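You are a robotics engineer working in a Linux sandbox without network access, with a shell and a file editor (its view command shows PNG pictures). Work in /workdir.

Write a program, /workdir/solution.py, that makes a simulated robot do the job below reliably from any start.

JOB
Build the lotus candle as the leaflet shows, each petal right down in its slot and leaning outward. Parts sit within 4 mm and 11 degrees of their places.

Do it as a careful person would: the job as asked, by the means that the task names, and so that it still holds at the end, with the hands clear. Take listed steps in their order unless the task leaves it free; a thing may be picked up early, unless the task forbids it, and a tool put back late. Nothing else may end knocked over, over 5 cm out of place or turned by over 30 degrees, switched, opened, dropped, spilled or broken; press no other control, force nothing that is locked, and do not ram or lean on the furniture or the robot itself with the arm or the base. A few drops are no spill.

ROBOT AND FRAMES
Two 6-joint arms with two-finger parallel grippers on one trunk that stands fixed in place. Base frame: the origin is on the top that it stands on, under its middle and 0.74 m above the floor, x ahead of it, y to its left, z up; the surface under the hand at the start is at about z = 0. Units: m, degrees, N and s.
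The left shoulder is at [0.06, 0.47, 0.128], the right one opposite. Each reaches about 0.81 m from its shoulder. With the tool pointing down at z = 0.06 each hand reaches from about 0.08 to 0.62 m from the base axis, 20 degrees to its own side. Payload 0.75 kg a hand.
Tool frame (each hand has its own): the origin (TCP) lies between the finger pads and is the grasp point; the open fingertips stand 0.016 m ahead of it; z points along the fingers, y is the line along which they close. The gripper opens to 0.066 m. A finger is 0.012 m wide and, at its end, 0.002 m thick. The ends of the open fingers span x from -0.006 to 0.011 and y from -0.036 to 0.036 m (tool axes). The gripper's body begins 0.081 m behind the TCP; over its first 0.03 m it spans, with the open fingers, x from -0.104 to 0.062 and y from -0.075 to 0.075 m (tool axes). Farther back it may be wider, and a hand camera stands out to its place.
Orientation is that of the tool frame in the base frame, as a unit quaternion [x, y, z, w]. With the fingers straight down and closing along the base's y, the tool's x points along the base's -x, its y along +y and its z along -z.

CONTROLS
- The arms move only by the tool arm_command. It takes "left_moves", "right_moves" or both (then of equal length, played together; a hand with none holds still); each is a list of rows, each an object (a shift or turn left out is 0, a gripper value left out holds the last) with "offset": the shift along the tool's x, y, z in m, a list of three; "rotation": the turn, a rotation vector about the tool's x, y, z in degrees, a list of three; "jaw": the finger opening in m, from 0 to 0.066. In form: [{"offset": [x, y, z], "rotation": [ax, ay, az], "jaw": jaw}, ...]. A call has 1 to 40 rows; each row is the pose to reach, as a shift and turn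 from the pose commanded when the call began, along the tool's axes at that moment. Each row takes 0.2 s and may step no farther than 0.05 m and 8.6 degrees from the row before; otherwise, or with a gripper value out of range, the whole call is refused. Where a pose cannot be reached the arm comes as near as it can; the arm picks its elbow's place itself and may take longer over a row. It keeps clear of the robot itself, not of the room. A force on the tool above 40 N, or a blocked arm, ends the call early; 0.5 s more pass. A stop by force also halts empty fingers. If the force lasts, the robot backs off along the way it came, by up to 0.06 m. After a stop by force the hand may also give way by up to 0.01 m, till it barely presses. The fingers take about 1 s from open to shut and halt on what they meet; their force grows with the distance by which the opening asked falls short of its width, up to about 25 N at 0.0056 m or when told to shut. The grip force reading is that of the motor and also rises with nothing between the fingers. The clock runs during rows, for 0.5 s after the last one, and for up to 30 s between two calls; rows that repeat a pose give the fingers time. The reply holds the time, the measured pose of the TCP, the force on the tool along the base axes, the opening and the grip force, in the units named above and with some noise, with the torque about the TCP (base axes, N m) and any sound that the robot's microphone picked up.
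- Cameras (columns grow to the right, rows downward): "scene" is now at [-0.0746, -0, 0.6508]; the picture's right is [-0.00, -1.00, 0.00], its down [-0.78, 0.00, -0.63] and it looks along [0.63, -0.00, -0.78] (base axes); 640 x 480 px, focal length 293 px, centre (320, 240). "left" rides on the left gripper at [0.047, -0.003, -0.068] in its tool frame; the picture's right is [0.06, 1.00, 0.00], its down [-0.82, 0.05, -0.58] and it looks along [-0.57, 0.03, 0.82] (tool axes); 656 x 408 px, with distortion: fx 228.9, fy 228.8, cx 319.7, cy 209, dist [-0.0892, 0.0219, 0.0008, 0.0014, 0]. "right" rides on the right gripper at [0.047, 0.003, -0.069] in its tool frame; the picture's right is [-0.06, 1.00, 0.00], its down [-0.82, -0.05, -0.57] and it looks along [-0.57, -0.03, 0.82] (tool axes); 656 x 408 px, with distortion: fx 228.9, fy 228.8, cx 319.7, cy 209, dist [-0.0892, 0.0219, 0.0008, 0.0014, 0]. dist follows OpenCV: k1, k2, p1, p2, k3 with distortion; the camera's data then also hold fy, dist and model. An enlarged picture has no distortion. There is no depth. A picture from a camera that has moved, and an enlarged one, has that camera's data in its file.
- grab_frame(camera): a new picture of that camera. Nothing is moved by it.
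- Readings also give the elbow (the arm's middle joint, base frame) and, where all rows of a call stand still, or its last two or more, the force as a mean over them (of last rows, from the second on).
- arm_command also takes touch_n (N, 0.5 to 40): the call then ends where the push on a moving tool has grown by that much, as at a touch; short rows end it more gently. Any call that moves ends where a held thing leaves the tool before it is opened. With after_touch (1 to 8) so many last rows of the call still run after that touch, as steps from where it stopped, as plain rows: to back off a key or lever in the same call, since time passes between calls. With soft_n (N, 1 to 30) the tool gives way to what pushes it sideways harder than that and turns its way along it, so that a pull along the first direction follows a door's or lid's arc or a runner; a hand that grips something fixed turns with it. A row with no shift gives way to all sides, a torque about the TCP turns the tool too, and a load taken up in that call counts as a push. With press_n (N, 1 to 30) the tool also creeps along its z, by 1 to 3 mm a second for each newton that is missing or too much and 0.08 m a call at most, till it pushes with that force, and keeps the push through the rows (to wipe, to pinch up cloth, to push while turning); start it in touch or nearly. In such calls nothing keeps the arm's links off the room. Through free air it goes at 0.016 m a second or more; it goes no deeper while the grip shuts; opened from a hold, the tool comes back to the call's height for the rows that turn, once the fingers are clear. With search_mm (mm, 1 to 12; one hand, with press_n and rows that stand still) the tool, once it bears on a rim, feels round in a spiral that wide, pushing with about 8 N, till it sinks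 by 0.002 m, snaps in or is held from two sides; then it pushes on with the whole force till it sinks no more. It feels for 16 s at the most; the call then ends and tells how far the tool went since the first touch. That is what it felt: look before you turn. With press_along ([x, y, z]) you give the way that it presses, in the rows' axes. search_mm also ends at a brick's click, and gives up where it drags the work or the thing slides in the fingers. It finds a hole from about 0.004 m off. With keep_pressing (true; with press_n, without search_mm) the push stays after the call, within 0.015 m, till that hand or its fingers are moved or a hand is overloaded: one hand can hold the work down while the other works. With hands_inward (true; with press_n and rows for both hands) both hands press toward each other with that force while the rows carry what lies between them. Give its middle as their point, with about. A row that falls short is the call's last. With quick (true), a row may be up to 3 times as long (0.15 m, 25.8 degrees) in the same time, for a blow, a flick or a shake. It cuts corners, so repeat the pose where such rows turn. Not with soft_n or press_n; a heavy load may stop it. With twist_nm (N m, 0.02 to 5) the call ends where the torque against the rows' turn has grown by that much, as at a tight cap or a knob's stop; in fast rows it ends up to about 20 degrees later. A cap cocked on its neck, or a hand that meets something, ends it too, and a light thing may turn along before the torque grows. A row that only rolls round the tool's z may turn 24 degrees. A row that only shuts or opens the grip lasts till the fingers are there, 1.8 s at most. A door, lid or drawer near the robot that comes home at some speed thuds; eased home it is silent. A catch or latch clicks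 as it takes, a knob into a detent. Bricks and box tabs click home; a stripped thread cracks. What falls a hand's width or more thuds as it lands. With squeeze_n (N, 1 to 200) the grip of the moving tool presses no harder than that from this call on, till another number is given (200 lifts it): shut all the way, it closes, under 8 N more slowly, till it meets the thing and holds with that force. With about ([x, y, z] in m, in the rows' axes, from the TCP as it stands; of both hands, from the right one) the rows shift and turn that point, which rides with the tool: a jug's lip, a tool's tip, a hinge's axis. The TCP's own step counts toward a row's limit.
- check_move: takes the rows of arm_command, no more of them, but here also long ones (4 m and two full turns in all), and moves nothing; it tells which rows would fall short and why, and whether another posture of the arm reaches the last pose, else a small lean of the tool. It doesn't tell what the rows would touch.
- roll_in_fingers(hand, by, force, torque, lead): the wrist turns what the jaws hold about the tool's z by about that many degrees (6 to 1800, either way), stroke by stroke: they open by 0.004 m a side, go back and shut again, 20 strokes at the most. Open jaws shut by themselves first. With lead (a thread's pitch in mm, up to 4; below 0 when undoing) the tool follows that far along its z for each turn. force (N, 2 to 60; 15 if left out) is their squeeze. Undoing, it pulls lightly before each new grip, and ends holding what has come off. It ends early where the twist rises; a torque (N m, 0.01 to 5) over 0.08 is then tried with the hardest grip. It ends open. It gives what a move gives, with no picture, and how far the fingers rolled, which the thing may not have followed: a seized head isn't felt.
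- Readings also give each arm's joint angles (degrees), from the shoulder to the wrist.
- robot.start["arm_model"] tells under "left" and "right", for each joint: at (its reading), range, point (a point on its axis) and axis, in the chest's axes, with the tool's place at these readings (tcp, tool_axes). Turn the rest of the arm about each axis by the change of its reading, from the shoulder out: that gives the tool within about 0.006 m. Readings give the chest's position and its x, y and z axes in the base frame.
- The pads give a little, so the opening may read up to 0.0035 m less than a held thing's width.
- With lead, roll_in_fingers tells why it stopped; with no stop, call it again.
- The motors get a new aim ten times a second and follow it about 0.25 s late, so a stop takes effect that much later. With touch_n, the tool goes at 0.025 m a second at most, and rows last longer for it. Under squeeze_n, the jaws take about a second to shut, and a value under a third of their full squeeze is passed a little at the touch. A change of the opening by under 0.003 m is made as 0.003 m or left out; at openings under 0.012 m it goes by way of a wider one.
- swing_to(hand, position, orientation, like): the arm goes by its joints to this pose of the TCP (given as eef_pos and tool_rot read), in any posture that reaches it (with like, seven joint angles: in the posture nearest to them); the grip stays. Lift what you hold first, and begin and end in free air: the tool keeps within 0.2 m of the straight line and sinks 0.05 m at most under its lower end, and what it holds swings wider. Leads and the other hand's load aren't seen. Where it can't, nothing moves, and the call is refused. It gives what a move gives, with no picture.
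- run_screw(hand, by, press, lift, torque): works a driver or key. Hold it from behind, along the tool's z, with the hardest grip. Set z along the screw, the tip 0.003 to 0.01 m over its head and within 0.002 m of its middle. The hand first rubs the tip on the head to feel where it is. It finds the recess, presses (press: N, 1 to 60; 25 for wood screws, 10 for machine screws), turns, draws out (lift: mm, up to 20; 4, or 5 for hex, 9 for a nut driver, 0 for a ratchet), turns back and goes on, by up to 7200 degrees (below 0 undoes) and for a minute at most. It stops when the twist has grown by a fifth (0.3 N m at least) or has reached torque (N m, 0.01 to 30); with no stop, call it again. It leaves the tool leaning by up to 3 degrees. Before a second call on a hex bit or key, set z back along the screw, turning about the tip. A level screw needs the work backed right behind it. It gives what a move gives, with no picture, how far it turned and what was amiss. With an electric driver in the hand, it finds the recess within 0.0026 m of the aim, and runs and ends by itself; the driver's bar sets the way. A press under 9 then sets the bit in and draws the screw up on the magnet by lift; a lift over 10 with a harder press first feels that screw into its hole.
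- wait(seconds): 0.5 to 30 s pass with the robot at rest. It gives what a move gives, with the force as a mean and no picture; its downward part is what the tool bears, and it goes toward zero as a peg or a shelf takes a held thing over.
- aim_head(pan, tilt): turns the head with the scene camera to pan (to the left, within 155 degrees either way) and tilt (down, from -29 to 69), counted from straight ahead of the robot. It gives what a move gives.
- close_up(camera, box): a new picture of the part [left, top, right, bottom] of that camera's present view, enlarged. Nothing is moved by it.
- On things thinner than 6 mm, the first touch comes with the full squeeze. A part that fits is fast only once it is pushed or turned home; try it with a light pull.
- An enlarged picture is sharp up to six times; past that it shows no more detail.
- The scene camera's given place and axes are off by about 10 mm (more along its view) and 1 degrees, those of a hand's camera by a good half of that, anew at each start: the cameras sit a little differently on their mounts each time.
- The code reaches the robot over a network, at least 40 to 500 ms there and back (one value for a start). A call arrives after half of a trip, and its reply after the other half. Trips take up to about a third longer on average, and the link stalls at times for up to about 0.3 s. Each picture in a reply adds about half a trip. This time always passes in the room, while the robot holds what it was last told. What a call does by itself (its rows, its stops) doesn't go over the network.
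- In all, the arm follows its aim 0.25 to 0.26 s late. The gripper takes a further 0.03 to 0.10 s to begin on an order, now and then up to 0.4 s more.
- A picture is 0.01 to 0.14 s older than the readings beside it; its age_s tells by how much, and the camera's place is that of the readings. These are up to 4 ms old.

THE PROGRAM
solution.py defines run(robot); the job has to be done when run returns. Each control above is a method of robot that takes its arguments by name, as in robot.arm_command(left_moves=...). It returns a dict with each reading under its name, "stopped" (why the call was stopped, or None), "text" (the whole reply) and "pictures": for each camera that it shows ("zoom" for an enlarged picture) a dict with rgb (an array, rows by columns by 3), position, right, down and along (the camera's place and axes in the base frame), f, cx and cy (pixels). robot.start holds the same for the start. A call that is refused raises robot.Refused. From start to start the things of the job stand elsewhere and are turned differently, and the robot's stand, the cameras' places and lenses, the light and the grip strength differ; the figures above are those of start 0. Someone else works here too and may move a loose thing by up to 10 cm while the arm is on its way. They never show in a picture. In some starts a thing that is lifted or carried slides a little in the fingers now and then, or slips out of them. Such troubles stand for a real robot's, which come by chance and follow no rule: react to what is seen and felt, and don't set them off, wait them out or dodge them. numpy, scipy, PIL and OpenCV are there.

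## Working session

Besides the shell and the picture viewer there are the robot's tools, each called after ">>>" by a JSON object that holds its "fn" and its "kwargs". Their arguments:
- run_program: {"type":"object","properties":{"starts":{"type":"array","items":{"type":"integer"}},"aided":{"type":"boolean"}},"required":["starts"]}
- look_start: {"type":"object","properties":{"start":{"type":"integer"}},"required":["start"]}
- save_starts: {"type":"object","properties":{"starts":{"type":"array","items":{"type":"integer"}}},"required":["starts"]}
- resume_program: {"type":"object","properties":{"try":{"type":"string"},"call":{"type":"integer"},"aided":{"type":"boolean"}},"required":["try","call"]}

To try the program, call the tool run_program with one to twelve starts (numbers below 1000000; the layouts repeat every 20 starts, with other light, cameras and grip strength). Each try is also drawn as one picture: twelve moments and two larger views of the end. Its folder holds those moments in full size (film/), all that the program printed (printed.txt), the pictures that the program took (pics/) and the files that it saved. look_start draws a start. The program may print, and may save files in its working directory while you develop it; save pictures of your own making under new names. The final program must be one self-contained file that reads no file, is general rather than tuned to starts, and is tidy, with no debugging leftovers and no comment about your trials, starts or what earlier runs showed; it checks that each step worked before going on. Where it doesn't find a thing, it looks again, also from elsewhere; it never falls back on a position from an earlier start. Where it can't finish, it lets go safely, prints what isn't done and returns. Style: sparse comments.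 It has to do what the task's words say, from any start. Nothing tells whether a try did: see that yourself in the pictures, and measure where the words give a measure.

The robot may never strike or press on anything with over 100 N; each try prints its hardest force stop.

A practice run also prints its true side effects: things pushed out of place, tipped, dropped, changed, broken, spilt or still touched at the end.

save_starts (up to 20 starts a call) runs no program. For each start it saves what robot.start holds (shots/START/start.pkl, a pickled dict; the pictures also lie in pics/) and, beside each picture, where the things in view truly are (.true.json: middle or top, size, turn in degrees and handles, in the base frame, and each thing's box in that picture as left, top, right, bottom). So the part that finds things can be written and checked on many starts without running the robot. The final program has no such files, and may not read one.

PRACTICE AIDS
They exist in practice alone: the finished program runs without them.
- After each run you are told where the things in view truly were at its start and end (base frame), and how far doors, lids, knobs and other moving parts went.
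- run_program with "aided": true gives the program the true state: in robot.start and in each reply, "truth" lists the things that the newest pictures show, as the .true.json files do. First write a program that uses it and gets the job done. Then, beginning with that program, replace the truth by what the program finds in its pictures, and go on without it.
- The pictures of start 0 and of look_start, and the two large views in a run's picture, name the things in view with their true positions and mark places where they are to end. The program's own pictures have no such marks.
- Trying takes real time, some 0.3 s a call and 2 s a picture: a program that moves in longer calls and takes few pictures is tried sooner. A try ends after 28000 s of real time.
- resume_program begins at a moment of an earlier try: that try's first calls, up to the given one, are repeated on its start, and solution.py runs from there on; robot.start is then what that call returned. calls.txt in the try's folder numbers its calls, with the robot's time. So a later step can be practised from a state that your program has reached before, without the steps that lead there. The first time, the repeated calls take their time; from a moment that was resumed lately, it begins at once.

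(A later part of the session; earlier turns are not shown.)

```bash
cd /workdir; cat src/eyes.py src/arm.py src/dev.py src/x1.py
```

```text
# ---------------------------------------------------------------- taking and reading pictures

FINGER_MASK = stack([(16, -4, 8, 0, 2), (-38, -25, 21, 3.5, 24), (-50, -29, 29, 3.5, 27)])
BALL = unit(np.array([p for p in itertools.product((-1, 0, 1), repeat=3) if any(p)], float))
NAMES = {"blue": "blue petal", "pink": "pink petal", "white": "white petal", "wax": "candle"}
NEEDED = {"blue": 8, "pink": 6, "white": 4, "wax": 1}


@contextmanager
def covering(view, masks):
    """Hides those parts of the view for a while."""
    before = view.covered
    view.covered = before.copy()
    for mask in masks:
        view.covered |= cv2.dilate(mask, disc(3))
    try:
        yield
    finally:
        view.covered = before


def distance_to(view, part):
    return norm(part.middle - view.pose[:3, 3])


class Flower:
    """The base and what is seated in it, as one rigid model."""

    def __init__(self, model, room):
        self.model = model
        self.members = [(part.shape, inv(room.base) @ part.pose) for part in room.seated.values()]

    def outline(self, view, pose):
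        blue = [shape.rim(view, pose @ T)[1:] for shape, T in self.members if shape.kind == "blue"]
        if len(blue) < 4:
            return self.model.outline(view, pose)
        return *(np.vstack(column) for column in zip(*blue)), view.share("blue")

    def match(self, view, pose, reach, fine):
        found = []
        eye = apply(inv(pose), view.pose[:3, 3])
        with covering(view, []):
            for shape, T in sorted(self.members, key=lambda member: norm(apply(member[1], member[0].middle) - eye)):
                with shape.above(shape.depth + MM):
                    found.append(shape.match(view, pose @ T, reach, fine))
                found[-1].points = apply(T, found[-1].points)
                view.covered |= shape.mask(view, pose @ T)
            edges = self.model.match(view, pose, reach, fine)
        for name in ("points", "normals", "weights", "targets"):
            setattr(edges, name, np.concatenate([getattr(one, name) for one in found + [edges]]))
        return edges


class Eyes:
    def __init__(self, link, room):
        self.link, self.room = link, room
        self.model = BaseModel()
        self.head = link.robot.start["pictures"]["scene"]
        self.correction = np.eye(4)
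        self.cast = self.overview = None
        self.phantoms = []

    def zoom(self, camera, box):
        return self.link.call("close_up", camera=camera, box=[int(edge) for edge in box])["pictures"]["zoom"]

    def zoom_on(self, camera, picture, middle, radius):
        size = np.array(picture["rgb"].shape[1::-1])
        half = size * min(max(radius / size[1], 0.085), 0.5)
        corner = np.clip(middle - half, 0, size - 2 * half)
        return self.zoom(camera, np.r_[corner, corner + 2 * half])

    def scene(self):
        """The head camera's whole view, at twice its size."""
        h, w = np.array(self.head["rgb"].shape[:2]) // 2
        tiles = [[self.zoom("scene", [x, y, x + w, y + h]) for x in (0, w)] for y in (0, h)]
        picture = dict(tiles[0][0], rgb=np.vstack([np.hstack([tile["rgb"] for tile in row]) for row in tiles]))
        cast = rough_cast(picture["rgb"]) if self.cast is None else self.cast
        self.overview = View(picture, given_pose(picture) @ self.correction, cast)
        return self.overview

    def scene_at(self, point, radius, arm=None):
        """The head camera's view of what lies within radius of the point, with that arm covered."""
        scene = self.overview
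        ratio = self.head["f"] / scene.f
        picture = self.zoom_on("scene", self.head, scene.project(point) * ratio, radius * scene.scale(point) * ratio)
        view = View(picture, scene.pose, scene.cast)
        if arm:
            joints = [T[:3, 3] + BALL * 45 * MM for T in arm.kin.frames(arm.q)[1:5]]
            hand = apply(arm.pose, np.vstack([HAND_POINTS, finger_points(arm.opening)]))
            for points in (hand, np.vstack(joints[:2]), np.vstack(joints[1:])):
                view.cover(view.project(points))
        return view

    def hand(self, arm, point, radius, holding=False):
        """A hand camera's view of what lies within radius of the point, with the fingers covered."""
        whole = self.link.robot.start["pictures"][arm.side]
        local = apply(inv(arm.pose @ arm.mount), point)
        depth = max(local[2], 0.02)
        ideal = local[:2] / depth
        bent = ideal / (1 - whole["dist"][0] * (ideal @ ideal))
        picture = self.zoom_on(arm.side, whole, bent * whole["f"] + [whole["cx"], whole["cy"]], radius / depth * whole["f"])
        view = View(picture, arm.pose @ arm.mount, arm.cast, arm.read)
        for finger in both_sides(FINGER_MASK.reshape(-1, 3), arm.opening):
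            view.cover(view.project(finger[finger[:, 0] > 0] if holding else finger, arm.pose))
        view.covered = cv2.dilate(view.covered, disc(2))
        return view

    def masks(self, view, parts):
        ahead = inv(view.pose)
        return [part.shape.mask(view, part.pose) for part in parts if apply(ahead, part.middle)[2] > 0.04]

    def in_front(self, view, part):
        """Masks of the other parts that hide this one or would be taken for it."""
        return self.masks(view, [other for other in self.room.parts if other is not part and (
            other.shape is part.shape or distance_to(view, other) < distance_to(view, part))])

    def fit_part(self, view, part, prior, reaches, sunk=False):
        shape = part.shape
        with covering(view, self.in_front(view, part)), shape.above(shape.depth + MM if sunk else -1):
            fit = align(shape, [view], prior.pose, prior, reaches)
            fit.score *= min(1.0, filling(shape, view, fit.pose) / 0.7)
        return fit

    def fit_slots(self, view, reach):
        """The base as a hand camera sees it, by its free slots and its rim."""
        self.model.filled = set(self.room.seated)
        with covering(view, self.masks(view, self.room.parts)):
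            reaches = [r for r in (4, 3, 2, 1, 0.6, 0.4) if r <= reach]
            return align(self.model, [view], self.room.base, Prior(self.room.base, reach / 2, reach / 5), reaches)

    def fit_flower(self, view, guess, turns, reach):
        self.model.filled = set(self.room.seated)
        flower = Flower(self.model, self.room)
        tries = sorted((slide(flower, view, guess @ rz(angle * DEG), reach) for angle in turns), key=lambda t: -t[1])
        return max((align(flower, [view], pose, Prior(pose, [10, 10, 1], [0.3, 0.3, 5]), [5, 4, 3, 2, 1.5, 1, 0.6])
                    for pose, _ in tries[:3]), key=lambda fit: fit.score)

    def base_in_place(self, arm):
        """Whether that hand's camera, or else the head's, shows the base about where it was."""
        middle = self.room.base[:3, 3] + [0, 0, 0.035]
        for look in (lambda: self.hand(arm, middle, 0.1), lambda: self.scene_at(middle, 0.13, arm)):
            fit = self.fit_flower(look(), self.room.base, [0], 5)
            if fit.score > 0.45 and fit.count > 40:
                far, turned = gap(self.room.base, levelled(fit.pose))
                if far > 2.5 * MM or turned > 1.5 * DEG:
                    self.room.move_base(levelled(fit.pose))
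                return True
        return False

    def identify(self, views, shape, point):
        """The part of that shape near the point, as these hand views show it, or None."""
        room = self.room
        for i, rack in enumerate(room.racks):
            if np.abs(apply(inv(rack), point)[:2]).max() < 0.16:
                with ExitStack() as hiding:
                    for view in views:
                        hiding.enter_context(covering(view, self.masks(view, room.parts)))
                    room.racks[i] = align(RACK, views, rack, level_prior(rack, 2, 0.5), [4, 3, 2, 1.5]).pose
        best, top = None, 0.45
        for view in views:
            finder = Finder(view, shape, room, room.parts)
            for anchor in sorted(finder.anchors(), key=lambda anchor: norm(anchor - view.project(point)))[:2]:
                part, score = finder.part_at(anchor, views, 0.85) if top < 0.7 else (None, 0.0)
                if score > top:
                    best, top = part, score
        if best and not best.racked:
            best.pose = room.settled(best, finder.fit(best.pose, False, True, views).pose)
        if best:
            best.examined = True
        return best

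    def sight_base(self):
        """The scene, and the bare base as it shows there; the head turns if it must."""
        for pan in (None, 25, -25):
            if pan is not None:
                self.link.call("aim_head", pan=pan, tilt=50)
            scene = self.scene()
            spot = spot_base(scene)
            if spot is not None:
                close = self.scene_at(spot + [0, 0, 0.03], 0.125)
                fit = fit_base(self.model, close, shift(*spot), range(-90, 90, 6), 20)
                if fit.score > 0.45:
                    scene.cast = self.cast = self.model.colour_cast(close, fit.pose)
                    scene.shares.clear()
                    return scene, fit.pose
        raise Trouble("the base is not in sight")

    def anchor(self, scene, seen, base):
        """Corrects the head camera's pose so that the base, as seen, comes to lie at its true place."""
        corrected = base @ inv(seen) @ scene.pose
        self.correction = self.correction @ inv(scene.pose) @ corrected
        scene.pose, self.room.base = corrected, base

    def track_base(self, scene):
        """Follows the base if it has been moved."""
        base = self.room.base
        fit = self.fit_flower(self.scene_at(base[:3, 3] + [0, 0, 0.04], 0.13), base, [0], 4)
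        if fit.score < 0.5:
            guesses = [self.fit_flower(scene, base, range(-20, 21, 10), 120).pose[:3, 3], spot_base(scene)]
            for spot in (spot for spot in guesses if spot is not None and fit.score < 0.5):
                close = self.scene_at(spot + [0, 0, 0.04], 0.15)
                again = self.fit_flower(close, on_floor(*spot[:2], heading(base)), range(-42, 43, 6), 30)
                fit = max(fit, again, key=lambda one: one.score)
        if fit.score < 0.35:
            raise Trouble("the base is not in sight")
        if norm(fit.pose[:2, 3] - base[:2, 3]) > 1.5 * MM or abs(wrap(heading(fit.pose) - heading(base))) > DEG:
            self.room.move_base(levelled(fit.pose))

    def still_seated(self, view):
        """Frees the slots whose parts do not show in them."""
        for part in list(self.room.seated.values()):
            nearer = [other for other in self.room.parts if distance_to(view, other) < distance_to(view, part)]
            with covering(view, self.masks(view, nearer)):
                inside = outline_points(part.shape, view, part.pose)
                if view.shows(inside).mean() > 0.25 and filling(part.shape, view, part.pose) < 0.35:
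                    self.room.parts.remove(part)

    def adopt(self, part):
        """Adds a part that has been found; one that stands right in a free slot counts as seated."""
        part.slot = self.room.slot_of(part)
        self.room.parts.append(part)

    def survey(self):
        """Finds everything anew; the arms must be out of the way."""
        room, scene = self.room, self.scene()
        self.track_base(scene)
        room.racks = find_racks(scene) or room.racks
        if room.seated:
            self.still_seated(self.scene_at(room.base[:3, 3] + [0, 0, 0.05], 0.13))
        earlier, room.parts = room.parts, list(room.seated.values())
        for kind, shape in SHAPES.items():
            wanted = NEEDED[kind] - sum(slot[0] == kind for slot in room.seated)
            found = Finder(scene, shape, room, room.seated.values()).parts() if wanted else []
            real = [(part, score) for part, score in found if score > 0.6 or not any(
                other.shape is shape and norm(other.middle - part.middle) < 0.02 for other in self.phantoms)]
            for part, _ in sorted(real, key=lambda pair: -pair[1])[:wanted]:
                near = [old for old in earlier if old.shape is shape and norm(old.middle - part.middle) < 0.02]
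                part.failures = max([old.failures for old in near], default=0)
                same = [old for old in near if old.examined and not old.slot and gap(old.pose, part.pose)[1] < 15 * DEG
                        and norm((old.middle - part.middle)[:2]) < 6 * MM]
                room.parts.append(same[0] if same else part)
        room.clutter = 0.0


# ---------------------------------------------------------------- moving an arm

ROW_SHIFT, ROW_TURN = 0.046, 8.2 * DEG
JAW_OPEN = 0.066


class Trouble(Exception):
    """A step did not go as planned."""


class Stopped(Trouble):
    """A move ended early: on force, short of its goal or because something left the fingers."""


class Arm:
    """Moves in true joint angles: the readings plus their calibrated offsets."""

    def __init__(self, link, side):
        self.link, self.side = link, side
        self.kin = Kinematics(link.reading, side)
        self.offset = np.zeros(6)
        self.mount = inv(self.kin.forward(self.read)) @ given_pose(link.robot.start["pictures"][side])
        self.given_mount = self.mount.copy()
        self.cast = np.zeros(2)
        self.command = self.read
        self.learned = np.zeros((2, 6))
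        self.jaw = JAW_OPEN

    @property
    def read(self):
        return self.kin.measured(self.link.reading, self.side)

    @property
    def q(self):
        return self.read + self.offset

    @property
    def pose(self):
        return self.kin.forward(self.q)

    @property
    def opening(self):
        return self.link.reading[self.side + "_opening"]

    def solve(self, pose, margin=1.5 * DEG):
        q = self.kin.inverse(pose)
        if q is None:
            return None
        q[5] = self.offset[5] + wrap(q[5] - self.offset[5])
        return q if self.allows(q, margin) else None

    def allows(self, q, margin=1.5 * DEG):
        return q is not None and self.kin.margin(q - self.offset) > margin and q[4] > 12 * DEG and q[2] > 20 * DEG + margin

    def lead(self, q, way):
        """How far the command must be from q for the joints to hold there, or to move that way."""
        frames = self.kin.frames(q)
        axes = self.kin.axes(frames)
        masses = [(1, 0.55, frames[2]), (2, 1.1, frames[3]), (4, 1.0, frames[5] @ shift(x=0.09))]
        load = np.zeros(6)
        for last, mass, T in masses:
            for j in range(1, last + 1):
                arm = T[:3, 3] - frames[j][:3, 3]
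                load[j] += mass * (arm[0] * axes[j, 1] - arm[1] * axes[j, 0])
        sag = -load * np.array([0, 1.13, 0.7, 2.5, 2.5, 0]) * DEG
        friction = np.array([0.15, 0.55, 0.42, 0.16, 0.18, 0.2]) * DEG + np.array([0, 0.42, 0, 0, 0, 0]) * np.abs(sag)
        up, down = sag + friction + self.learned[0], sag - friction + self.learned[1]
        return (up + down) / 2 + way * (up - down) / 2

    def swing(self, q):
        """Goes to q by an absolute command, so that the commanded pose is known again."""
        command = q - self.offset + self.lead(q, np.zeros(6))
        T = self.kin.forward(command)
        self.link.call("swing_to", hand=self.side, position=T[:3, 3].tolist(),
                       orientation=Rotation.from_matrix(T[:3, :3]).as_quat().tolist(),
                       like=np.insert(command / DEG, 2, 0.0).tolist())
        self.command = command

    def rows(self, commands):
        origin = inv(self.kin.forward(self.command))
        steps = [to_vector(origin @ self.kin.forward(command)) for command in commands[:40]]
        return [{"offset": v[:3].tolist(), "rotation": (v[3:] / DEG).tolist()}
                for v in itertools.takewhile(lambda v: norm(v[3:]) < 172 * DEG, steps)]

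    def would_fall_short(self, postures):
        rows = self.rows([q - self.offset for q in postures])
        return "fall short" in self.link.call("check_move", **{self.side + "_moves": rows})["text"]

    def lose_command(self, reason):
        self.command = self.read + self.lead(self.q, np.zeros(6))
        raise Stopped(reason)

    def send(self, commands, jaw, **options):
        """Plays joint commands as rows, in as many calls as that takes."""
        while commands:
            rows = self.rows(commands)
            if jaw is not None:
                rows[0]["jaw"] = self.jaw = float(min(jaw, JAW_OPEN))
            reply = self.link.call("arm_command", **{self.side + "_moves": rows}, **options)
            self.command, commands = commands[len(rows) - 1], commands[len(rows):]
            if reply["stopped"]:
                self.lose_command(reply["stopped"])

    def follow(self, *legs, jaw=None, learn=True):
        """Runs through legs, each of joint waypoints and a share of the top speed; leaves the joints unstrained."""
        start = self.q
        points = []
        for path, pace in legs:
            points += timed(self.kin, [points[-1] if points else start] + list(path), pace)
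        commands, way = [], np.zeros(6)
        for before, q in zip([start] + points, points):
            step = q - before
            way = np.where(np.abs(step) > 0.003 * DEG, np.sign(step), way)
            if len(legs) == len(legs[0][0]) == 1:
                way = np.clip((points[-1] - start) / (0.06 * DEG), -1, 1)
            commands.append(q - self.offset + self.lead(q, way))
        goal = points[-1]
        commands += [commands[-1], goal - self.offset + self.lead(goal, np.zeros(6))]
        self.send(within_row_limits(self.kin, self.command, commands), jaw)
        if gap(self.pose, self.kin.forward(goal))[0] > 25 * MM:
            self.lose_command(f"the {self.side} arm fell short")
        if learn and np.abs(goal - self.q).max() < 2 * DEG:
            miss = np.clip(goal - self.q, -0.6 * DEG, 0.6 * DEG)
            for j in np.flatnonzero(np.abs(way) > 0.9):
                self.learned[int(way[j] < 0), j] += 0.25 * miss[j]
            self.learned = np.clip(self.learned, -0.8 * DEG, 0.8 * DEG)

    def set_jaw(self, opening, **options):
        self.send([self.command] * 2, opening, **options)

    def glide(self, goal, pace, **options):
        self.follow((self.line(goal), pace), **options)

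    def settle(self, goal, slack=0.6 * MM, weights=(1, 1, 1)):
        """Corrects what the joints' friction has left over."""
        for _ in range(3):
            if norm((self.pose - goal)[:3, 3] * weights) > slack:
                self.glide(goal, 0.2)

    def line(self, goal, start=None):
        """Joint waypoints along the straight way to a tool pose."""
        q = self.q if start is None else start
        origin = self.kin.forward(q)
        far, turned = gap(origin, goal)
        count = int(max(far / 0.012, turned / (6 * DEG))) + 1
        path = []
        for i in range(1, count + 1):
            q = self.kin.inverse(blend(origin, goal, i / count), q)
            if not self.allows(q, 0.0):
                raise Trouble(f"the {self.side} arm cannot go straight there")
            path.append(q)
        return path


def row_share(A, B):
    far, turned = gap(A, B)
    return max(far / ROW_SHIFT, turned / ROW_TURN)


def timed(kin, path, pace):
    """One point a row along the joint path, easing in and out."""
    fine = [path[0]]
    for a, b in zip(path, path[1:]):
        count = int(np.abs(b - a).max() / (8 * DEG)) + 1
        fine += [a + (b - a) * i / count for i in range(1, count + 1)]
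    poses = [kin.forward(q) for q in fine]
    costs = [max(row_share(A, B), np.abs(b - a).max() / (12 * DEG), 1e-6)
             for A, B, a, b in zip(poses, poses[1:], fine, fine[1:])]
    clock = np.r_[0, np.cumsum(costs)] / (0.9 * pace)
    count = int(math.ceil(clock[-1] + (1.0 if clock[-1] > 1 else 0.0)))
    speeds = np.ones(count)
    if count > 2:
        speeds[0], speeds[-1] = 0.6, 0.4
    times = np.cumsum(speeds) / speeds.sum() * clock[-1]
    return list(np.array([np.interp(times, clock, column) for column in np.array(fine).T]).T)


def within_row_limits(kin, start, commands):
    out = []
    for before, command in zip([start] + commands, commands):
        count = int(row_share(kin.forward(before), kin.forward(command)) / 1.02) + 1
        count += count > 1
        out += [before + (command - before) * i / count for i in range(1, count + 1)]
    return out


class Link:
    """The robot and its newest readings."""

    def __init__(self, robot):
        self.robot = robot
        self.reading = robot.start

    def call(self, name, **arguments):
        reply = getattr(self.robot, name)(**arguments)
        if "time_s" in reply:
            self.reading = reply
        return reply


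# ---- development only
import pickle, time, traceback
LOG = []
def _sh(T):
    return '[%.1f %.1f %.1f|%.1f %.1f %.1f]' % (*(T[:3, 3] * 1e3), *(Rotation.from_matrix(T[:3, :3]).as_euler('ZYX') / DEG))
def _shv(T):
    v = to_vector(T); return '[%.1f %.1f %.1f|%.1f %.1f %.1f]' % (*(v[:3] * 1e3), *(v[3:] / DEG))
OUT = []
JOB = []
def say(*a):
    j = JOB[0]
    OUT.append('%6.1f #%d ' % (j.link.reading['time_s'], CALLS[0]) + ' '.join(str(x) for x in a))
CALLS = [0]
_print = print
def print(*a):
    say('>>', *a)
    if 'seated (' not in a[0]: _print(*a)
def wrap_method(cls, name, after=None, before=None):
    old = getattr(cls, name)
    def new(self, *a, **k):
        if before: before(self, *a, **k)
        t = time.process_time()
        r = old(self, *a, **k)
        if after: after(self, r, time.process_time() - t, *a, **k)
        return r
    setattr(cls, name, new)
def _call(self, r, t, name, **k):
    CALLS[0] += 1
    snd = [l for l in r.get('text', '').split('\n') if any(w in l.lower() for w in ('sound', 'heard', 'short', 'reach', 'thud'))]
    if r.get('stopped') or snd: say('CALL', name, r.get('stopped'), snd)
wrap_method(Link, 'call', _call)
_vinit = View.__init__
def _view(self, picture, *a, **k):
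    _vinit(self, picture, *a, **k)
    self.n = len(LOG)
    p = dict(picture); p['rgb'] = cv2.imencode('.jpg', picture['rgb'][..., ::-1], [1, 96])[1]
    LOG.append(dict(p=p, view=self.pose, cast=self.cast, call=CALLS[0], room=_room(JOB[0].room), fits=[]))
View.__init__ = _view
def _room(r):
    return dict(base=r.base, leaflet=r.leaflet, racks=list(r.racks), parts=[(p.shape.kind, p.pose, p.racked, p.slot, p.examined) for p in r.parts])
def _hand(self, v, t, arm, *a, **k):
    LOG[v.n].update(covered=cv2.imencode('.png', v.covered)[1], side=arm.side, tool=arm.pose, opening=arm.opening)
wrap_method(Eyes, 'hand', _hand)
def _fp(self, f, t, v, part, prior, *a, **k):
    LOG[v.n]['fits'].append((part.shape.kind, f.pose)); C = shift(*part.shape.middle)
    say('  v%d part %.2f n%d' % (v.n, f.score, f.count), _shv(inv(part.pose @ C) @ f.pose @ C))
wrap_method(Eyes, 'fit_part', _fp)
def _fs(self, f, t, v, *a, **k):
    LOG[v.n]['fits'].append(('base', f.pose)); say('  v%d base %.2f n%d' % (v.n, f.score, f.count), _shv(inv(self.room.base) @ f.pose))
wrap_method(Eyes, 'fit_slots', _fs); wrap_method(Eyes, 'fit_flower', _fs)
def _add(self, r, t, arm, v, f): say('  v%d cal %s %.2f' % (v.n, arm.side, f.score), np.round(arm.offset / DEG, 1), 'misfit %.1f' % np.median(self.misfits()))
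wrap_method(Calibration, 'add', _add)
wrap_method(Job, 'calibrate', lambda s, r, t: say('calibrated', r, _sh(s.room.base)))
wrap_method(Eyes, 'survey', lambda s, r, t: say('survey %.0fs v%d' % (t, len(LOG) - 1), len(s.room.racks), ' '.join('%s%s(%d,%d)' % (p.shape.kind[:2], 'R' if p.racked else 'L', *(p.middle[:2] * 1e3)) for p in s.room.parts if not p.slot), 'seated', len(s.room.seated)))
def _id(s, r, t, views, *a):
    if r: [LOG[v.n]['fits'].append((r.shape.kind, r.pose)) for v in views]
    say('identify %.0fs' % t, [v.n for v in views], r and (_sh(r.pose), r.racked))
wrap_method(Eyes, 'identify', _id)
wrap_method(Finder, 'part_at', lambda s, r, t, a, views, e: len(views) > 1 and say('   part_at %.2f' % r[1]))
wrap_method(Planner, 'next_hop', lambda s, h, t, *a: say('plan %.0fs' % t, h and '%s %s %s->%s p%d k%.1f c%.1f open%d' % (h.arm.side, 'R' if h.part.racked else 'L', _sh(h.source), h.slot or ('table', h.goal), h.grip.pitch / DEG, h.grip.cost, h.cost, (h.grip.opening - h.grip.width) * 1e3 + .5)))
def _sj(s, r, t, o, **k): say('  jaw %.1f -> %.1f' % (o * 1e3, s.opening * 1e3))
wrap_method(Arm, 'set_jaw', _sj)
def _gl(s, r, t, goal, *a, **k):
    e = (s.pose - goal)[:3, 3] * 1e3
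    if norm(e) > 1: say('  glide miss', np.round(e, 1))
wrap_method(Arm, 'glide', lambda s, r, t, goal, *a, **k: norm((s.pose - goal)[:3, 3]) > .002 and _gl(s, r, t, goal))
MOVES = []
def _f0(s, *legs, **k): MOVES.append(dict(side=s.side, start=s.q, goal=legs[-1][0][-1], pace=legs[-1][1], legs=[l[0] for l in legs], learned=s.learned.copy(), learn=k.get('learn', True), call=CALLS[0]))
wrap_method(Arm, 'follow', lambda s, r, t, *a, **k: MOVES[-1].update(end=s.q, offset=s.offset), _f0)
_sits = Room.sits
def sits(pose, seat, h):
    r = _sits(pose, seat, h)
    if norm((pose - seat)[:3, 3]) < .02: say('  sits', r, _shv(inv(seat) @ pose))
    return r
Room.sits = staticmethod(sits)
for n in ('seat', 'lay', 'set_down', 'recover', 'search', 'follow_base', 'examine', 'drag', 'make_room'):
    wrap_method(Job, n, before=lambda s, *a, n=n, **k: say(n, a[0] if n == 'seat' else _sh(a[0]) if n == 'lay' else ''))
_jinit = Job.__init__
def _job(self, robot):
    _jinit(self, robot); JOB.append(self)
Job.__init__ = _job
_run = run
def run(robot):
    try:
        _run(robot)
    except Exception:
        _print(traceback.format_exc()[-1500:])
    finally:
        j = JOB[0]; _print('time %.0f calls %d seated %d' % (j.link.reading['time_s'], CALLS[0], len(j.room.seated)))
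        open('dev.txt', 'w').write('\n'.join(OUT) + '\n')
        pickle.dump(dict(log=LOG, moves=MOVES, room=_room(j.room), arms={a.side: (a.offset, a.mount, a.cast) for a in j.arms}), open('log.pkl', 'wb'))

# only the loose pink near the right foot
STEPS[:] = [[("pink", 2)], [("wax", 0)]]
_sv = Eyes.survey
def _s(self):
    _sv(self)
    self.room.parts = [p for p in self.room.parts if p.shape.kind != 'pink' or p.slot or (not p.racked and abs(p.middle[1] + .3) > .03)]
Eyes.survey = _s
```

```bash
cd /workdir; cat src/shape.py src/room.py src/kin.py src/geo.py
```

```text
# ---------------------------------------------------------------- shapes

# Sections from the foot of the tab to the tip, in mm. Rows: outward, up, half width, half thickness, belly.
SECTIONS = {
    "blue": [[0, 0, 0, 1.2, 2.9, 6.0, 9.3, 12.7, 16.2, 19.9, 23.6, 27.3, 30.9, 34.5, 37.7, 40.4],
             [0, 0.8, 13.5, 18.4, 21.5, 24.9, 28.0, 31.0, 33.9, 36.6, 39.3, 41.9, 44.7, 47.5, 50.9, 54.7],
             [7.3, 8, 8, 11.3, 13.9, 16.7, 18.8, 20.3, 20.5, 20.4, 18.9, 17.1, 14.4, 10.4, 5.6, 0.7],
             [1.8, 2.5, 2.5, 1.85, 1.55, 1.5, 1.45, 1.45, 1.4, 1.35, 1.3, 1.3, 1.25, 1.2, 1.2, 1.15],
             [0, 0, 0, 0.3, 1.3, 2.0, 2.6, 3.1, 3.3, 3.3, 2.9, 2.4, 1.7, 0.9, 0.3, 0]],
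    "pink": [[0, 0, 0, 0.2, 0.8, 2.5, 4.3, 6.4, 8.6, 11.1, 13.6, 16.1, 18.6, 21.1, 23.1, 24.8],
             [0, 0.8, 13.6, 16.8, 19.8, 23.9, 27.9, 31.8, 35.6, 39.2, 42.9, 46.5, 50.2, 53.7, 57.7, 61.8],
             [7.3, 8, 8, 9.6, 11.5, 14.2, 16.6, 18.0, 18.5, 18.5, 17.3, 15.6, 13.2, 9.6, 5.1, 0.7],
             [1.8, 2.5, 2.5, 1.9, 1.65, 1.6, 1.55, 1.55, 1.5, 1.5, 1.45, 1.45, 1.4, 1.35, 1.35, 1.3],
             [0, 0, 0, 0.2, 1.0, 1.6, 2.2, 2.7, 2.8, 2.8, 2.5, 2.0, 1.4, 0.8, 0.2, 0]],
    "white": [[0, 0, 0, 0, 0.1, 0.7, 1.3, 2.1, 3.0, 4.0, 5.1, 6.2, 7.4, 8.6, 9.4, 10.2],
              [0, 0.8, 13.6, 16.8, 19.7, 23.5, 27.4, 31.1, 34.9, 38.7, 42.4, 46.1, 49.7, 53.4, 57.2, 61.0],
              [7.3, 8, 8, 8.6, 9.9, 12.2, 14.0, 15.3, 15.55, 15.5, 14.5, 13.1, 11.1, 7.9, 4.3, 0.7],
              [1.8, 2.5, 2.5, 2.0, 1.8, 1.75, 1.7, 1.65, 1.6, 1.55, 1.5, 1.45, 1.4, 1.35, 1.3, 1.2],
              [0, 0, 0, 0.2, 0.8, 1.3, 1.8, 2.2, 2.25, 2.25, 2.0, 1.6, 1.2, 0.6, 0.2, 0]],
}


class Shape:
    """A body swept through convex sections, matched to pictures by its silhouette."""

    def __init__(self, kind, corners, spacing, joints=None):
        self.kind = kind
        C = self.corners = corners
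        self.pieces = [slice(a, b + 1) for a, b in zip(joints, joints[1:])] if joints else [slice(None)]
        after = np.roll(C, -1, 1)
        faces = unit(np.cross(after[1:] - C[:-1], C[1:] - after[:-1]))
        lids = unit(np.cross(C[[0, -1]], after[[0, -1]]).sum(1, keepdims=True)) * np.ones((C.shape[1], 1))
        caps = np.vstack([-lids[:1], faces, lids[1:]])
        starts = np.vstack([C[:-1], C]).reshape(-1, 3)
        ends = np.vstack([C[1:], after]).reshape(-1, 3)
        normals = np.stack([np.vstack([np.roll(faces, 1, 1), caps[:-1]]), np.vstack([faces, caps[1:]])], 2)
        counts = np.maximum(np.round(np.linalg.norm(ends - starts, axis=1) / spacing), 1).astype(int)
        owner = np.repeat(np.arange(len(counts)), counts)
        share = np.concatenate([(np.arange(n) + 0.5) / n for n in counts])
        self.points = starts[owner] + (ends - starts)[owner] * share[:, None]
        self.tangents = unit(ends - starts)[owner]
        self.normals = normals.reshape(-1, 2, 3)[owner]
        self.lowest = -1.0

    @contextmanager
    def above(self, height):
        """Leaves out what lies below that height, as hidden in a slot."""
        self.lowest = height
        try:
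            yield
        finally:
            self.lowest = -1.0

    def draw(self, pixels, shape):
        image = np.zeros(shape, np.uint8)
        at = np.round(pixels.clip(-4000, 4000) * 16).astype(np.int32)
        for piece in self.pieces:
            cv2.fillConvexPoly(image, cv2.convexHull(at[piece].reshape(-1, 2)), 1, shift=4)
        return image

    def mask(self, view, pose):
        return self.draw(view.project(self.corners, pose), view.covered.shape)

    def rim(self, view, pose):
        """Indices, pixels and normals of the points on the silhouette."""
        sight = self.points - apply(inv(pose), view.pose[:3, 3])
        facing = np.einsum("ijk,ik->ij", self.normals, sight)
        index = np.flatnonzero((facing[:, 0] * facing[:, 1] < 0) & (self.points[:, 2] > self.lowest))
        at, normals = view.across(pose, self.points[index], self.tangents[index], self.normals[index].sum(1))
        corners = view.project(self.corners, pose)
        zoom = 200 / max(np.ptp(corners, axis=(0, 1)).max(), 1)
        origin = corners.min((0, 1)) - 5 / zoom
        probe = np.round((at - origin) * zoom + 2 * normals).astype(int).clip(0, 211)
        keep = self.draw((corners - origin) * zoom, (212, 212))[probe[:, 1], probe[:, 0]] == 0
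        keep &= view.shows(at + 3 * normals) & view.shows(at - 3 * normals)
        return index[keep], at[keep], normals[keep]

    def outline(self, view, pose):
        return *self.rim(view, pose)[1:], view.share(self.kind)

    def match(self, view, pose, reach, fine):
        index, at, normals = self.rim(view, pose)
        steps = search_steps(reach)
        half = max(1.0, steps[1] - steps[0])
        share = view.share(self.kind)
        drop = view.profile(share, at, normals, steps - half - 1) - view.profile(share, at, normals, steps + half + 1)
        inner, outer = (view.profile(view.rgb, at, normals, steps + side * 0.7 * half) for side in (-1, 1))
        contrast = np.linalg.norm(outer - inner, axis=-1)
        if fine:
            offsets, high = best_step(contrast * (drop > 0.3), steps)
            weights = np.clip(high / 12 - 0.3, 0, 1)
        else:
            offsets, high = best_step(np.maximum(drop, 0) * contrast / (contrast + 10), steps)
            weights = np.clip(high * 2 - 0.2, 0, 1)
        return Edges(view, self.points[index], at, normals, offsets, weights)


class Body(Shape):
    """A shape that is picked up. A grip site is a point, the half width there and its depth in the fingers."""

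    def __init__(self, kind, corners, spacing, joints, sites):
        super().__init__(kind, corners, spacing, joints)
        self.sites = sites
        self.middle = sites[0][0]
        self.cloud, self.skin = surface(corners, 4 * MM), surface(corners, 1.2 * MM)

    def resting(self, turned, level=0.0):
        """The pose, turned like that, with the middle over the origin and the lowest point on the level."""
        pose = turned @ shift(*-self.middle)
        return moved(pose, [0, 0, level - apply(pose, self.corners)[..., 2].min()])


class Petal(Body):
    """Its frame stands at the foot of the tab: z up the tab, x the way that the blade leans."""

    turns = [np.eye(4)]
    depth = 12.7 * MM
    lean = 3.5 * DEG

    def __init__(self, kind):
        x, z, wide, thick, belly = np.array(SECTIONS[kind], float) * MM
        spine = np.c_[x, 0 * x, z]
        along = unit(np.diff(spine, axis=0))
        along = unit(np.vstack([along[:1], along]) + np.vstack([along, along[-1:]]))
        back = along[:, ::-1] * [1, 0, -1]
        depths = np.outer(thick, [-1, 1, 1, 1, 1, -1]) + np.outer(belly, [0, 0, 1, 1, 0, 0])
        sides = np.outer(wide, [-1, -1, -0.4, 0.4, 1, 1])
        corners = spine[:, None] + back[:, None] * depths[..., None] + sides[..., None] * [0, 1, 0]
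        sites = [((spine[8] + spine[9]) / 2, wide[8], 6 * MM), (np.array([0, 0, 5 * MM]), wide[1], 9 * MM)]
        super().__init__(kind, corners, 2 * MM, [0, 2, 3, 4, 5, 12, 15], sites)
        heel, tip = corners[1, 1], corners[-1, 1]
        self.face_up = math.atan2(tip[2] - heel[2], tip[0] - heel[0])
        self.face_down = -math.pi + math.atan2(along[7, 2], along[7, 0])
        self.flat = [self.face_up, self.face_down]
        weight = spine[7] + back[7] * MM
        self.upright = (-math.atan2(weight[0], weight[2]), math.pi - math.atan2(*(spine[-1] - weight)[[0, 2]]))
        self.rest = self.face_up


class Candle(Body):
    turns = [rz(angle * DEG) for angle in range(0, 360, 15)]
    depth = 13.2 * MM
    lean = 0.0
    height = 70.7 * MM
    flat = [0.0, 90 * DEG]
    upright = (0.0, 0.0)
    rest = 0.0

    def __init__(self):
        rings = [(13.4, 0), (15.5, 2.1), (15.5, 68.6), (13.4, 70.7)]
        corners = np.array([circle(32) * radius + [0, 0, z] for radius, z in rings]) * MM
        super().__init__("wax", corners, 3 * MM, None, [(np.array([0, 0, 58 * MM]), 15.5 * MM, 5 * MM)])


def surface(corners, spacing):
    """Points all over a swept body, about that far apart."""
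    def steps(a, b):
        count = int(np.linalg.norm(b - a, axis=-1).max() / spacing) + 1
        return [a + (b - a) * i / count for i in range(count)]

    lids = [np.broadcast_to(section.mean(0), section.shape) for section in corners[[0, -1]]]
    sections = [lids[0], *corners, lids[1]]
    rings = [ring for a, b in zip(sections, sections[1:]) for ring in steps(a, b)]
    points = np.array([p for ring in rings for a, b in zip(ring, np.roll(ring, -1, 0)) for p in steps(a, b)])
    return points[np.unique(np.round(points / (0.5 * spacing)), axis=0, return_index=True)[1]]


def stack(sections):
    """Corners from rectangles (mm), each given as z, x from, x to, y from, y to."""
    return np.array([[[a, c, z], [b, c, z], [b, d, z], [a, d, z]] for z, a, b, c, d in sections]) * MM


SHAPES = {"blue": Petal("blue"), "pink": Petal("pink"), "white": Petal("white"), "wax": Candle()}
RACK_TOP, RACK_FLOOR = 20 * MM, 8 * MM
RACK = Shape("wood", stack([(z, -105, 105, -105, 105) for z in (0, RACK_TOP / MM)]), 6 * MM)
LEAFLET = Shape("paper", stack([(0, 0, 4, -211, 211), (262, 151, 155, -211, 211)]), 10 * MM)


# ---------------------------------------------------------------- the hand and what it must clear

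FINGER = stack([(16, -4, 8, 0, 2), (0, -8.5, 12.5, 0.8, 8), (-38, -26, 23, 3, 25), (-50, -31, 31, 3, 29),
                (-70, -27, 27, 3, 33)])
FINGER_POINTS = surface(FINGER, 5.5 * MM)
HAND_POINTS = np.vstack([surface(stack([(low, *plan), (high, *plan)]), 10 * MM) for low, high, *plan in [
    (-104, -68, -41, 35, -81, 81), (-100, -65, 35, 67, -16, 16), (-140, -92, -112, -41, -30, 30),
    (-240, -104, -38, 38, -38, 38)]])
PAD_MIDDLE, FINGERTIP = 2 * MM, 16 * MM


def both_sides(points, opening):
    points = points + [0, opening / 2, 0]
    return np.stack([points, points * [1, -1, 1]])


def finger_points(opening):
    return both_sides(FINGER_POINTS, opening).reshape(-1, 3)


class Part:
    """A petal or the candle. It stands in a rack or in a slot of the base, or else it is loose."""

    def __init__(self, shape, pose, racked=False):
        self.shape, self.pose, self.racked = shape, pose, racked
        self.slot = None
        self.examined = False
        self.failures = 0

    @property
    def middle(self):
        return apply(self.pose, self.shape.middle)


class Heights:
    """The top of whatever stands at each millimetre of the table."""

    corner = np.array([-0.3, -0.85])
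    size = np.array([1200, 1700])

    def __init__(self, grid=None):
        self.grid = np.zeros(self.size[::-1], np.float32) if grid is None else grid

    def cells(self, points):
        return ((points[..., :2] - self.corner) / MM + 0.5).astype(np.int32).clip(0, self.size - 1)

    def at(self, points):
        cells = self.cells(np.asarray(points))
        return self.grid[cells[..., 1], cells[..., 0]]

    def clearance(self, points):
        return (points[..., 2] - self.at(points)).min(-1)

    def grown(self, margin):
        size = 2 * int(margin / MM) + 1
        grid = cv2.dilate(self.grid, np.ones((size, size), np.uint8))
        return Heights(grid + np.float32(margin) * (grid > 0))

    def window(self, cells, rim):
        low, high = np.maximum(cells.min(0) - rim, 0), cells.max(0) + rim + 1
        return self.grid[low[1]:high[1], low[0]:high[0]], cells - low

    def add_prism(self, outline, top):
        window, cells = self.window(self.cells(outline), 0)
        np.maximum(window, cv2.fillConvexPoly(np.zeros_like(window), cells, top), out=window)

    def add_points(self, points, grow):
        window, cells = self.window(self.cells(points), grow)
        layer = np.zeros_like(window)
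        np.maximum.at(layer, (cells[:, 1], cells[:, 0]), points[:, 2] + grow * MM)
        np.maximum(window, cv2.dilate(layer, disc(grow)), out=window)


def disc(radius):
    return cv2.getStructuringElement(cv2.MORPH_ELLIPSE, (2 * radius + 1, 2 * radius + 1))


class Room:
    def __init__(self, shoulders):
        self.shoulders = shoulders
        self.base = self.leaflet = None
        self.racks, self.parts = [], []
        self.vain = []  # tool poses from which a grip has failed
        self.clutter = 62 * MM

    @property
    def seated(self):
        return {part.slot: part for part in self.parts if part.slot}

    def seat(self, slot, base=None):
        """Where the foot of a part belongs."""
        return (self.base if base is None else base) @ slot_pose(*slot) @ shift(z=-SHAPES[slot[0]].depth)

    @staticmethod
    def sits(pose, seat, height):
        """Whether a part stands upright in that seat, at most that far above it."""
        miss = inv(seat) @ pose
        return norm(miss[:2, 3]) < 3 * MM and abs(miss[2, 3]) < height and tilt(miss) < 9 * DEG

    def free_slots(self, kind):
        return [(kind, i) for i in range(RINGS[kind][0] if kind in RINGS else 1) if (kind, i) not in self.seated]

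    def slot_of(self, part):
        for slot in self.free_slots(part.shape.kind):
            facing = slot[0] == "wax" or gap(self.seat(slot), part.pose)[1] < 10 * DEG
            if facing and self.sits(part.pose, self.seat(slot), 2 * MM):
                return slot
        return None

    @staticmethod
    def settled(part, pose):
        """The pose, brought down or up onto the table or a rack where it nearly lies on one."""
        if part.racked:
            return pose
        lowest = apply(pose, part.shape.corners)[..., 2].min()
        level = min((0.0, RACK_TOP), key=lambda z: abs(z - lowest))
        return moved(pose, [0, 0, level - lowest]) if abs(level - lowest) < 3.5 * MM else pose

    def move_base(self, base):
        for part in self.seated.values():
            part.pose = base @ inv(self.base) @ part.pose
        self.base = base

    def floor(self, grow=2 * MM):
        """Heights of all that is not picked up, widened by grow."""
        heights = Heights()
        for radius, top in TIERS:
            heights.add_prism(apply(self.base, circle(48) * (radius + grow)), top)
        for rack in self.racks:
            heights.add_prism(apply(rack, RACK.corners[0] + np.sign(RACK.corners[0]) * grow), RACK_TOP)
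        if self.leaflet is not None:
            _, (back, half, top) = LEAFLET.corners[:, 2]
            for share in np.linspace(0.01, 1, 60):
                plan = np.array([[share * back - 10 * MM - 2 * grow, half + 2 * grow, 0], [back + 0.02, half + 2 * grow, 0]])
                heights.add_prism(apply(self.leaflet, np.vstack([plan, plan[::-1] * [1, -1, 1]])), share * top + grow)
        for radius, top in [(55 * MM, 0.12), (34 * MM, 1.0)]:
            heights.add_prism(circle(24) * (radius + grow), top)
        for shoulder in self.shoulders:
            heights.add_prism(apply(rz(22.5 * DEG), circle(8) * (112 * MM + grow)) + shoulder, 14 * MM)
            heights.add_prism(stack([(0, -260, 0, -70, 70)])[0] + shoulder, 0.08)
            for radius, top in [(70 * MM, 0.09), (48 * MM, 0.2)]:
                heights.add_prism(circle(24) * (radius + grow) + shoulder, top)
        return heights

    def heights(self, without=None, grow=2 * MM):
        """Heights of everything; until the table has been surveyed, clutter is taken to stand all over it."""
        heights = Heights(np.maximum(self.floor(grow).grid, self.clutter, dtype=np.float32))
        for part in self.parts:
            if part is not without:
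                doubt = 0 if part.slot or part.examined else 2
                heights.add_points(apply(part.pose, part.shape.skin), max(round(grow / MM), 1) + doubt)
                if part.shape.kind == "wax":
                    heights.add_points(apply(part.pose, [[0, 0, part.shape.height + 10 * MM]]), 5)
        return heights


# ---------------------------------------------------------------- kinematics

JOINTS = [0, 1, 3, 4, 5, 6]
FLANGE = ry(90 * DEG)
ELBOW_LEAD = math.atan2(0.05955, 0.3)


class Kinematics:
    def __init__(self, start, side):
        model = start["arm_model"][side]
        point = np.array(model["point"])
        self.sign = -1 if side == "left" else 1
        self.shoulder = point[1] + [0, 0, start["chest position"][2]]
        self.upper = norm(point[3] - point[1])
        self.fore = norm(point[5] - point[3])
        self.hand = norm(point[5] - model["tcp"])
        self.limits = np.array(model["range"])[JOINTS] * DEG

    def frames(self, q):
        s = self.sign
        waist = shift(*self.shoulder) @ rz(s * q[0])
        upper = waist @ ry(q[1] + ELBOW_LEAD)
        elbow = upper @ shift(z=self.upper) @ ry(q[2] - ELBOW_LEAD - 90 * DEG)
        fore = elbow @ shift(x=self.fore) @ rx(s * q[3])
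        wrist = fore @ ry(q[4])
        roll = wrist @ rx(s * q[5])
        return waist, upper, elbow, fore, wrist, roll, roll @ shift(x=self.hand) @ FLANGE

    def forward(self, q):
        return self.frames(q)[-1]

    def axes(self, frames):
        s = self.sign
        return np.array([k * T[:3, i] for T, i, k in zip(frames, (2, 1, 1, 0, 1, 0), (s, 1, 1, s, 1, s))])

    def jacobian(self, q):
        frames = self.frames(q)
        axes = self.axes(frames)
        arms = frames[-1][:3, 3] - np.array([T[:3, 3] for T in frames[:6]])
        return np.vstack([np.cross(axes, arms).T, axes.T])

    def inverse(self, T, near=None):
        """Joint angles for a tool pose, or None; with near, the wrist roll is not wrapped."""
        w = T[:3, 3] - self.hand * T[:3, 2] - self.shoulder
        azimuth, out, far = math.atan2(w[1], w[0]), math.hypot(w[0], w[1]), norm(w)
        bend = (far ** 2 - self.upper ** 2 - self.fore ** 2) / (2 * self.upper * self.fore)
        if abs(bend) > 0.995:
            return None
        bend = math.acos(bend)
        lean = math.atan2(out, w[2]) - math.atan2(self.fore * math.sin(bend), self.upper + self.fore * math.cos(bend))
        W = (rz(azimuth) @ ry(lean + bend - 90 * DEG)).T[:3, :3] @ T[:3, :3] @ FLANGE[:3, :3].T
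        s = self.sign
        q = np.array([s * azimuth, lean - ELBOW_LEAD, bend + ELBOW_LEAD, s * math.atan2(W[1, 0], -W[2, 0]),
                      math.acos(min(1.0, max(-1.0, W[0, 0]))), s * math.atan2(W[0, 1], W[0, 2])])
        if near is not None:
            q[5] = near[5] + wrap(q[5] - near[5])
        return q

    def margin(self, q):
        return -1.0 if q is None else float(np.min(np.minimum(q - self.limits[:, 0], self.limits[:, 1] - q)))

    def measured(self, reading, side):
        q = np.array(reading[side + "_joint angles"])[JOINTS] * DEG
        miss = np.array(reading[side + "_eef_pos"]) - self.forward(q)[:3, 3]
        J = self.jacobian(q)[:3]
        return q + J.T @ np.linalg.solve(J @ J.T + 0.02 * np.eye(3), miss)
import itertools
import math
from contextlib import ExitStack, contextmanager

import cv2
import numpy as np
from scipy.optimize import linear_sum_assignment
from scipy.spatial.transform import Rotation

MM = 1e-3
DEG = math.pi / 180


# ---------------------------------------------------------------- geometry

def shift(x=0.0, y=0.0, z=0.0):
    T = np.eye(4)
    T[:3, 3] = x, y, z
    return T


def turn(axis, angle):
    c, s = math.cos(angle), math.sin(angle)
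    i, j = (axis + 1) % 3, (axis + 2) % 3
    T = np.eye(4)
    T[i, i], T[i, j], T[j, i], T[j, j] = c, -s, s, c
    return T


def rx(angle):
    return turn(0, angle)


def ry(angle):
    return turn(1, angle)


def rz(angle):
    return turn(2, angle)


def inv(T):
    out = np.eye(4)
    out[:3, :3] = T[:3, :3].T
    out[:3, 3] = -T[:3, :3].T @ T[:3, 3]
    return out


def to_pose(v):
    T = np.eye(4)
    T[:3, :3] = cv2.Rodrigues(np.array(v[3:6], float))[0]
    T[:3, 3] = v[:3]
    return T


def to_vector(T):
    return np.r_[T[:3, 3], Rotation.from_matrix(T[:3, :3]).as_rotvec()]


def apply(T, points):
    return np.asarray(points) @ T[:3, :3].T + T[:3, 3]


def moved(T, offset):
    return shift(*offset) @ T


def unit(v):
    return v / np.maximum(np.linalg.norm(v, axis=-1, keepdims=True), 1e-12)


def norm(v):
    return float(np.linalg.norm(v))


def wrap(angle):
    return (angle + math.pi) % (2 * math.pi) - math.pi


def heading(T):
    return math.atan2(T[1, 0] - T[0, 1], T[0, 0] + T[1, 1])


def on_floor(x, y, angle):
    return shift(x, y) @ rz(angle)


def levelled(T):
    return on_floor(T[0, 3], T[1, 3], heading(T))


def tilt(T):
    return math.acos(min(1.0, max(-1.0, T[2, 2])))


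def gap(A, B):
    v = to_vector(inv(A) @ B)
    return norm(v[:3]), norm(v[3:])


def blend(A, B, share):
    return A @ to_pose(to_vector(inv(A) @ B) * share)
```

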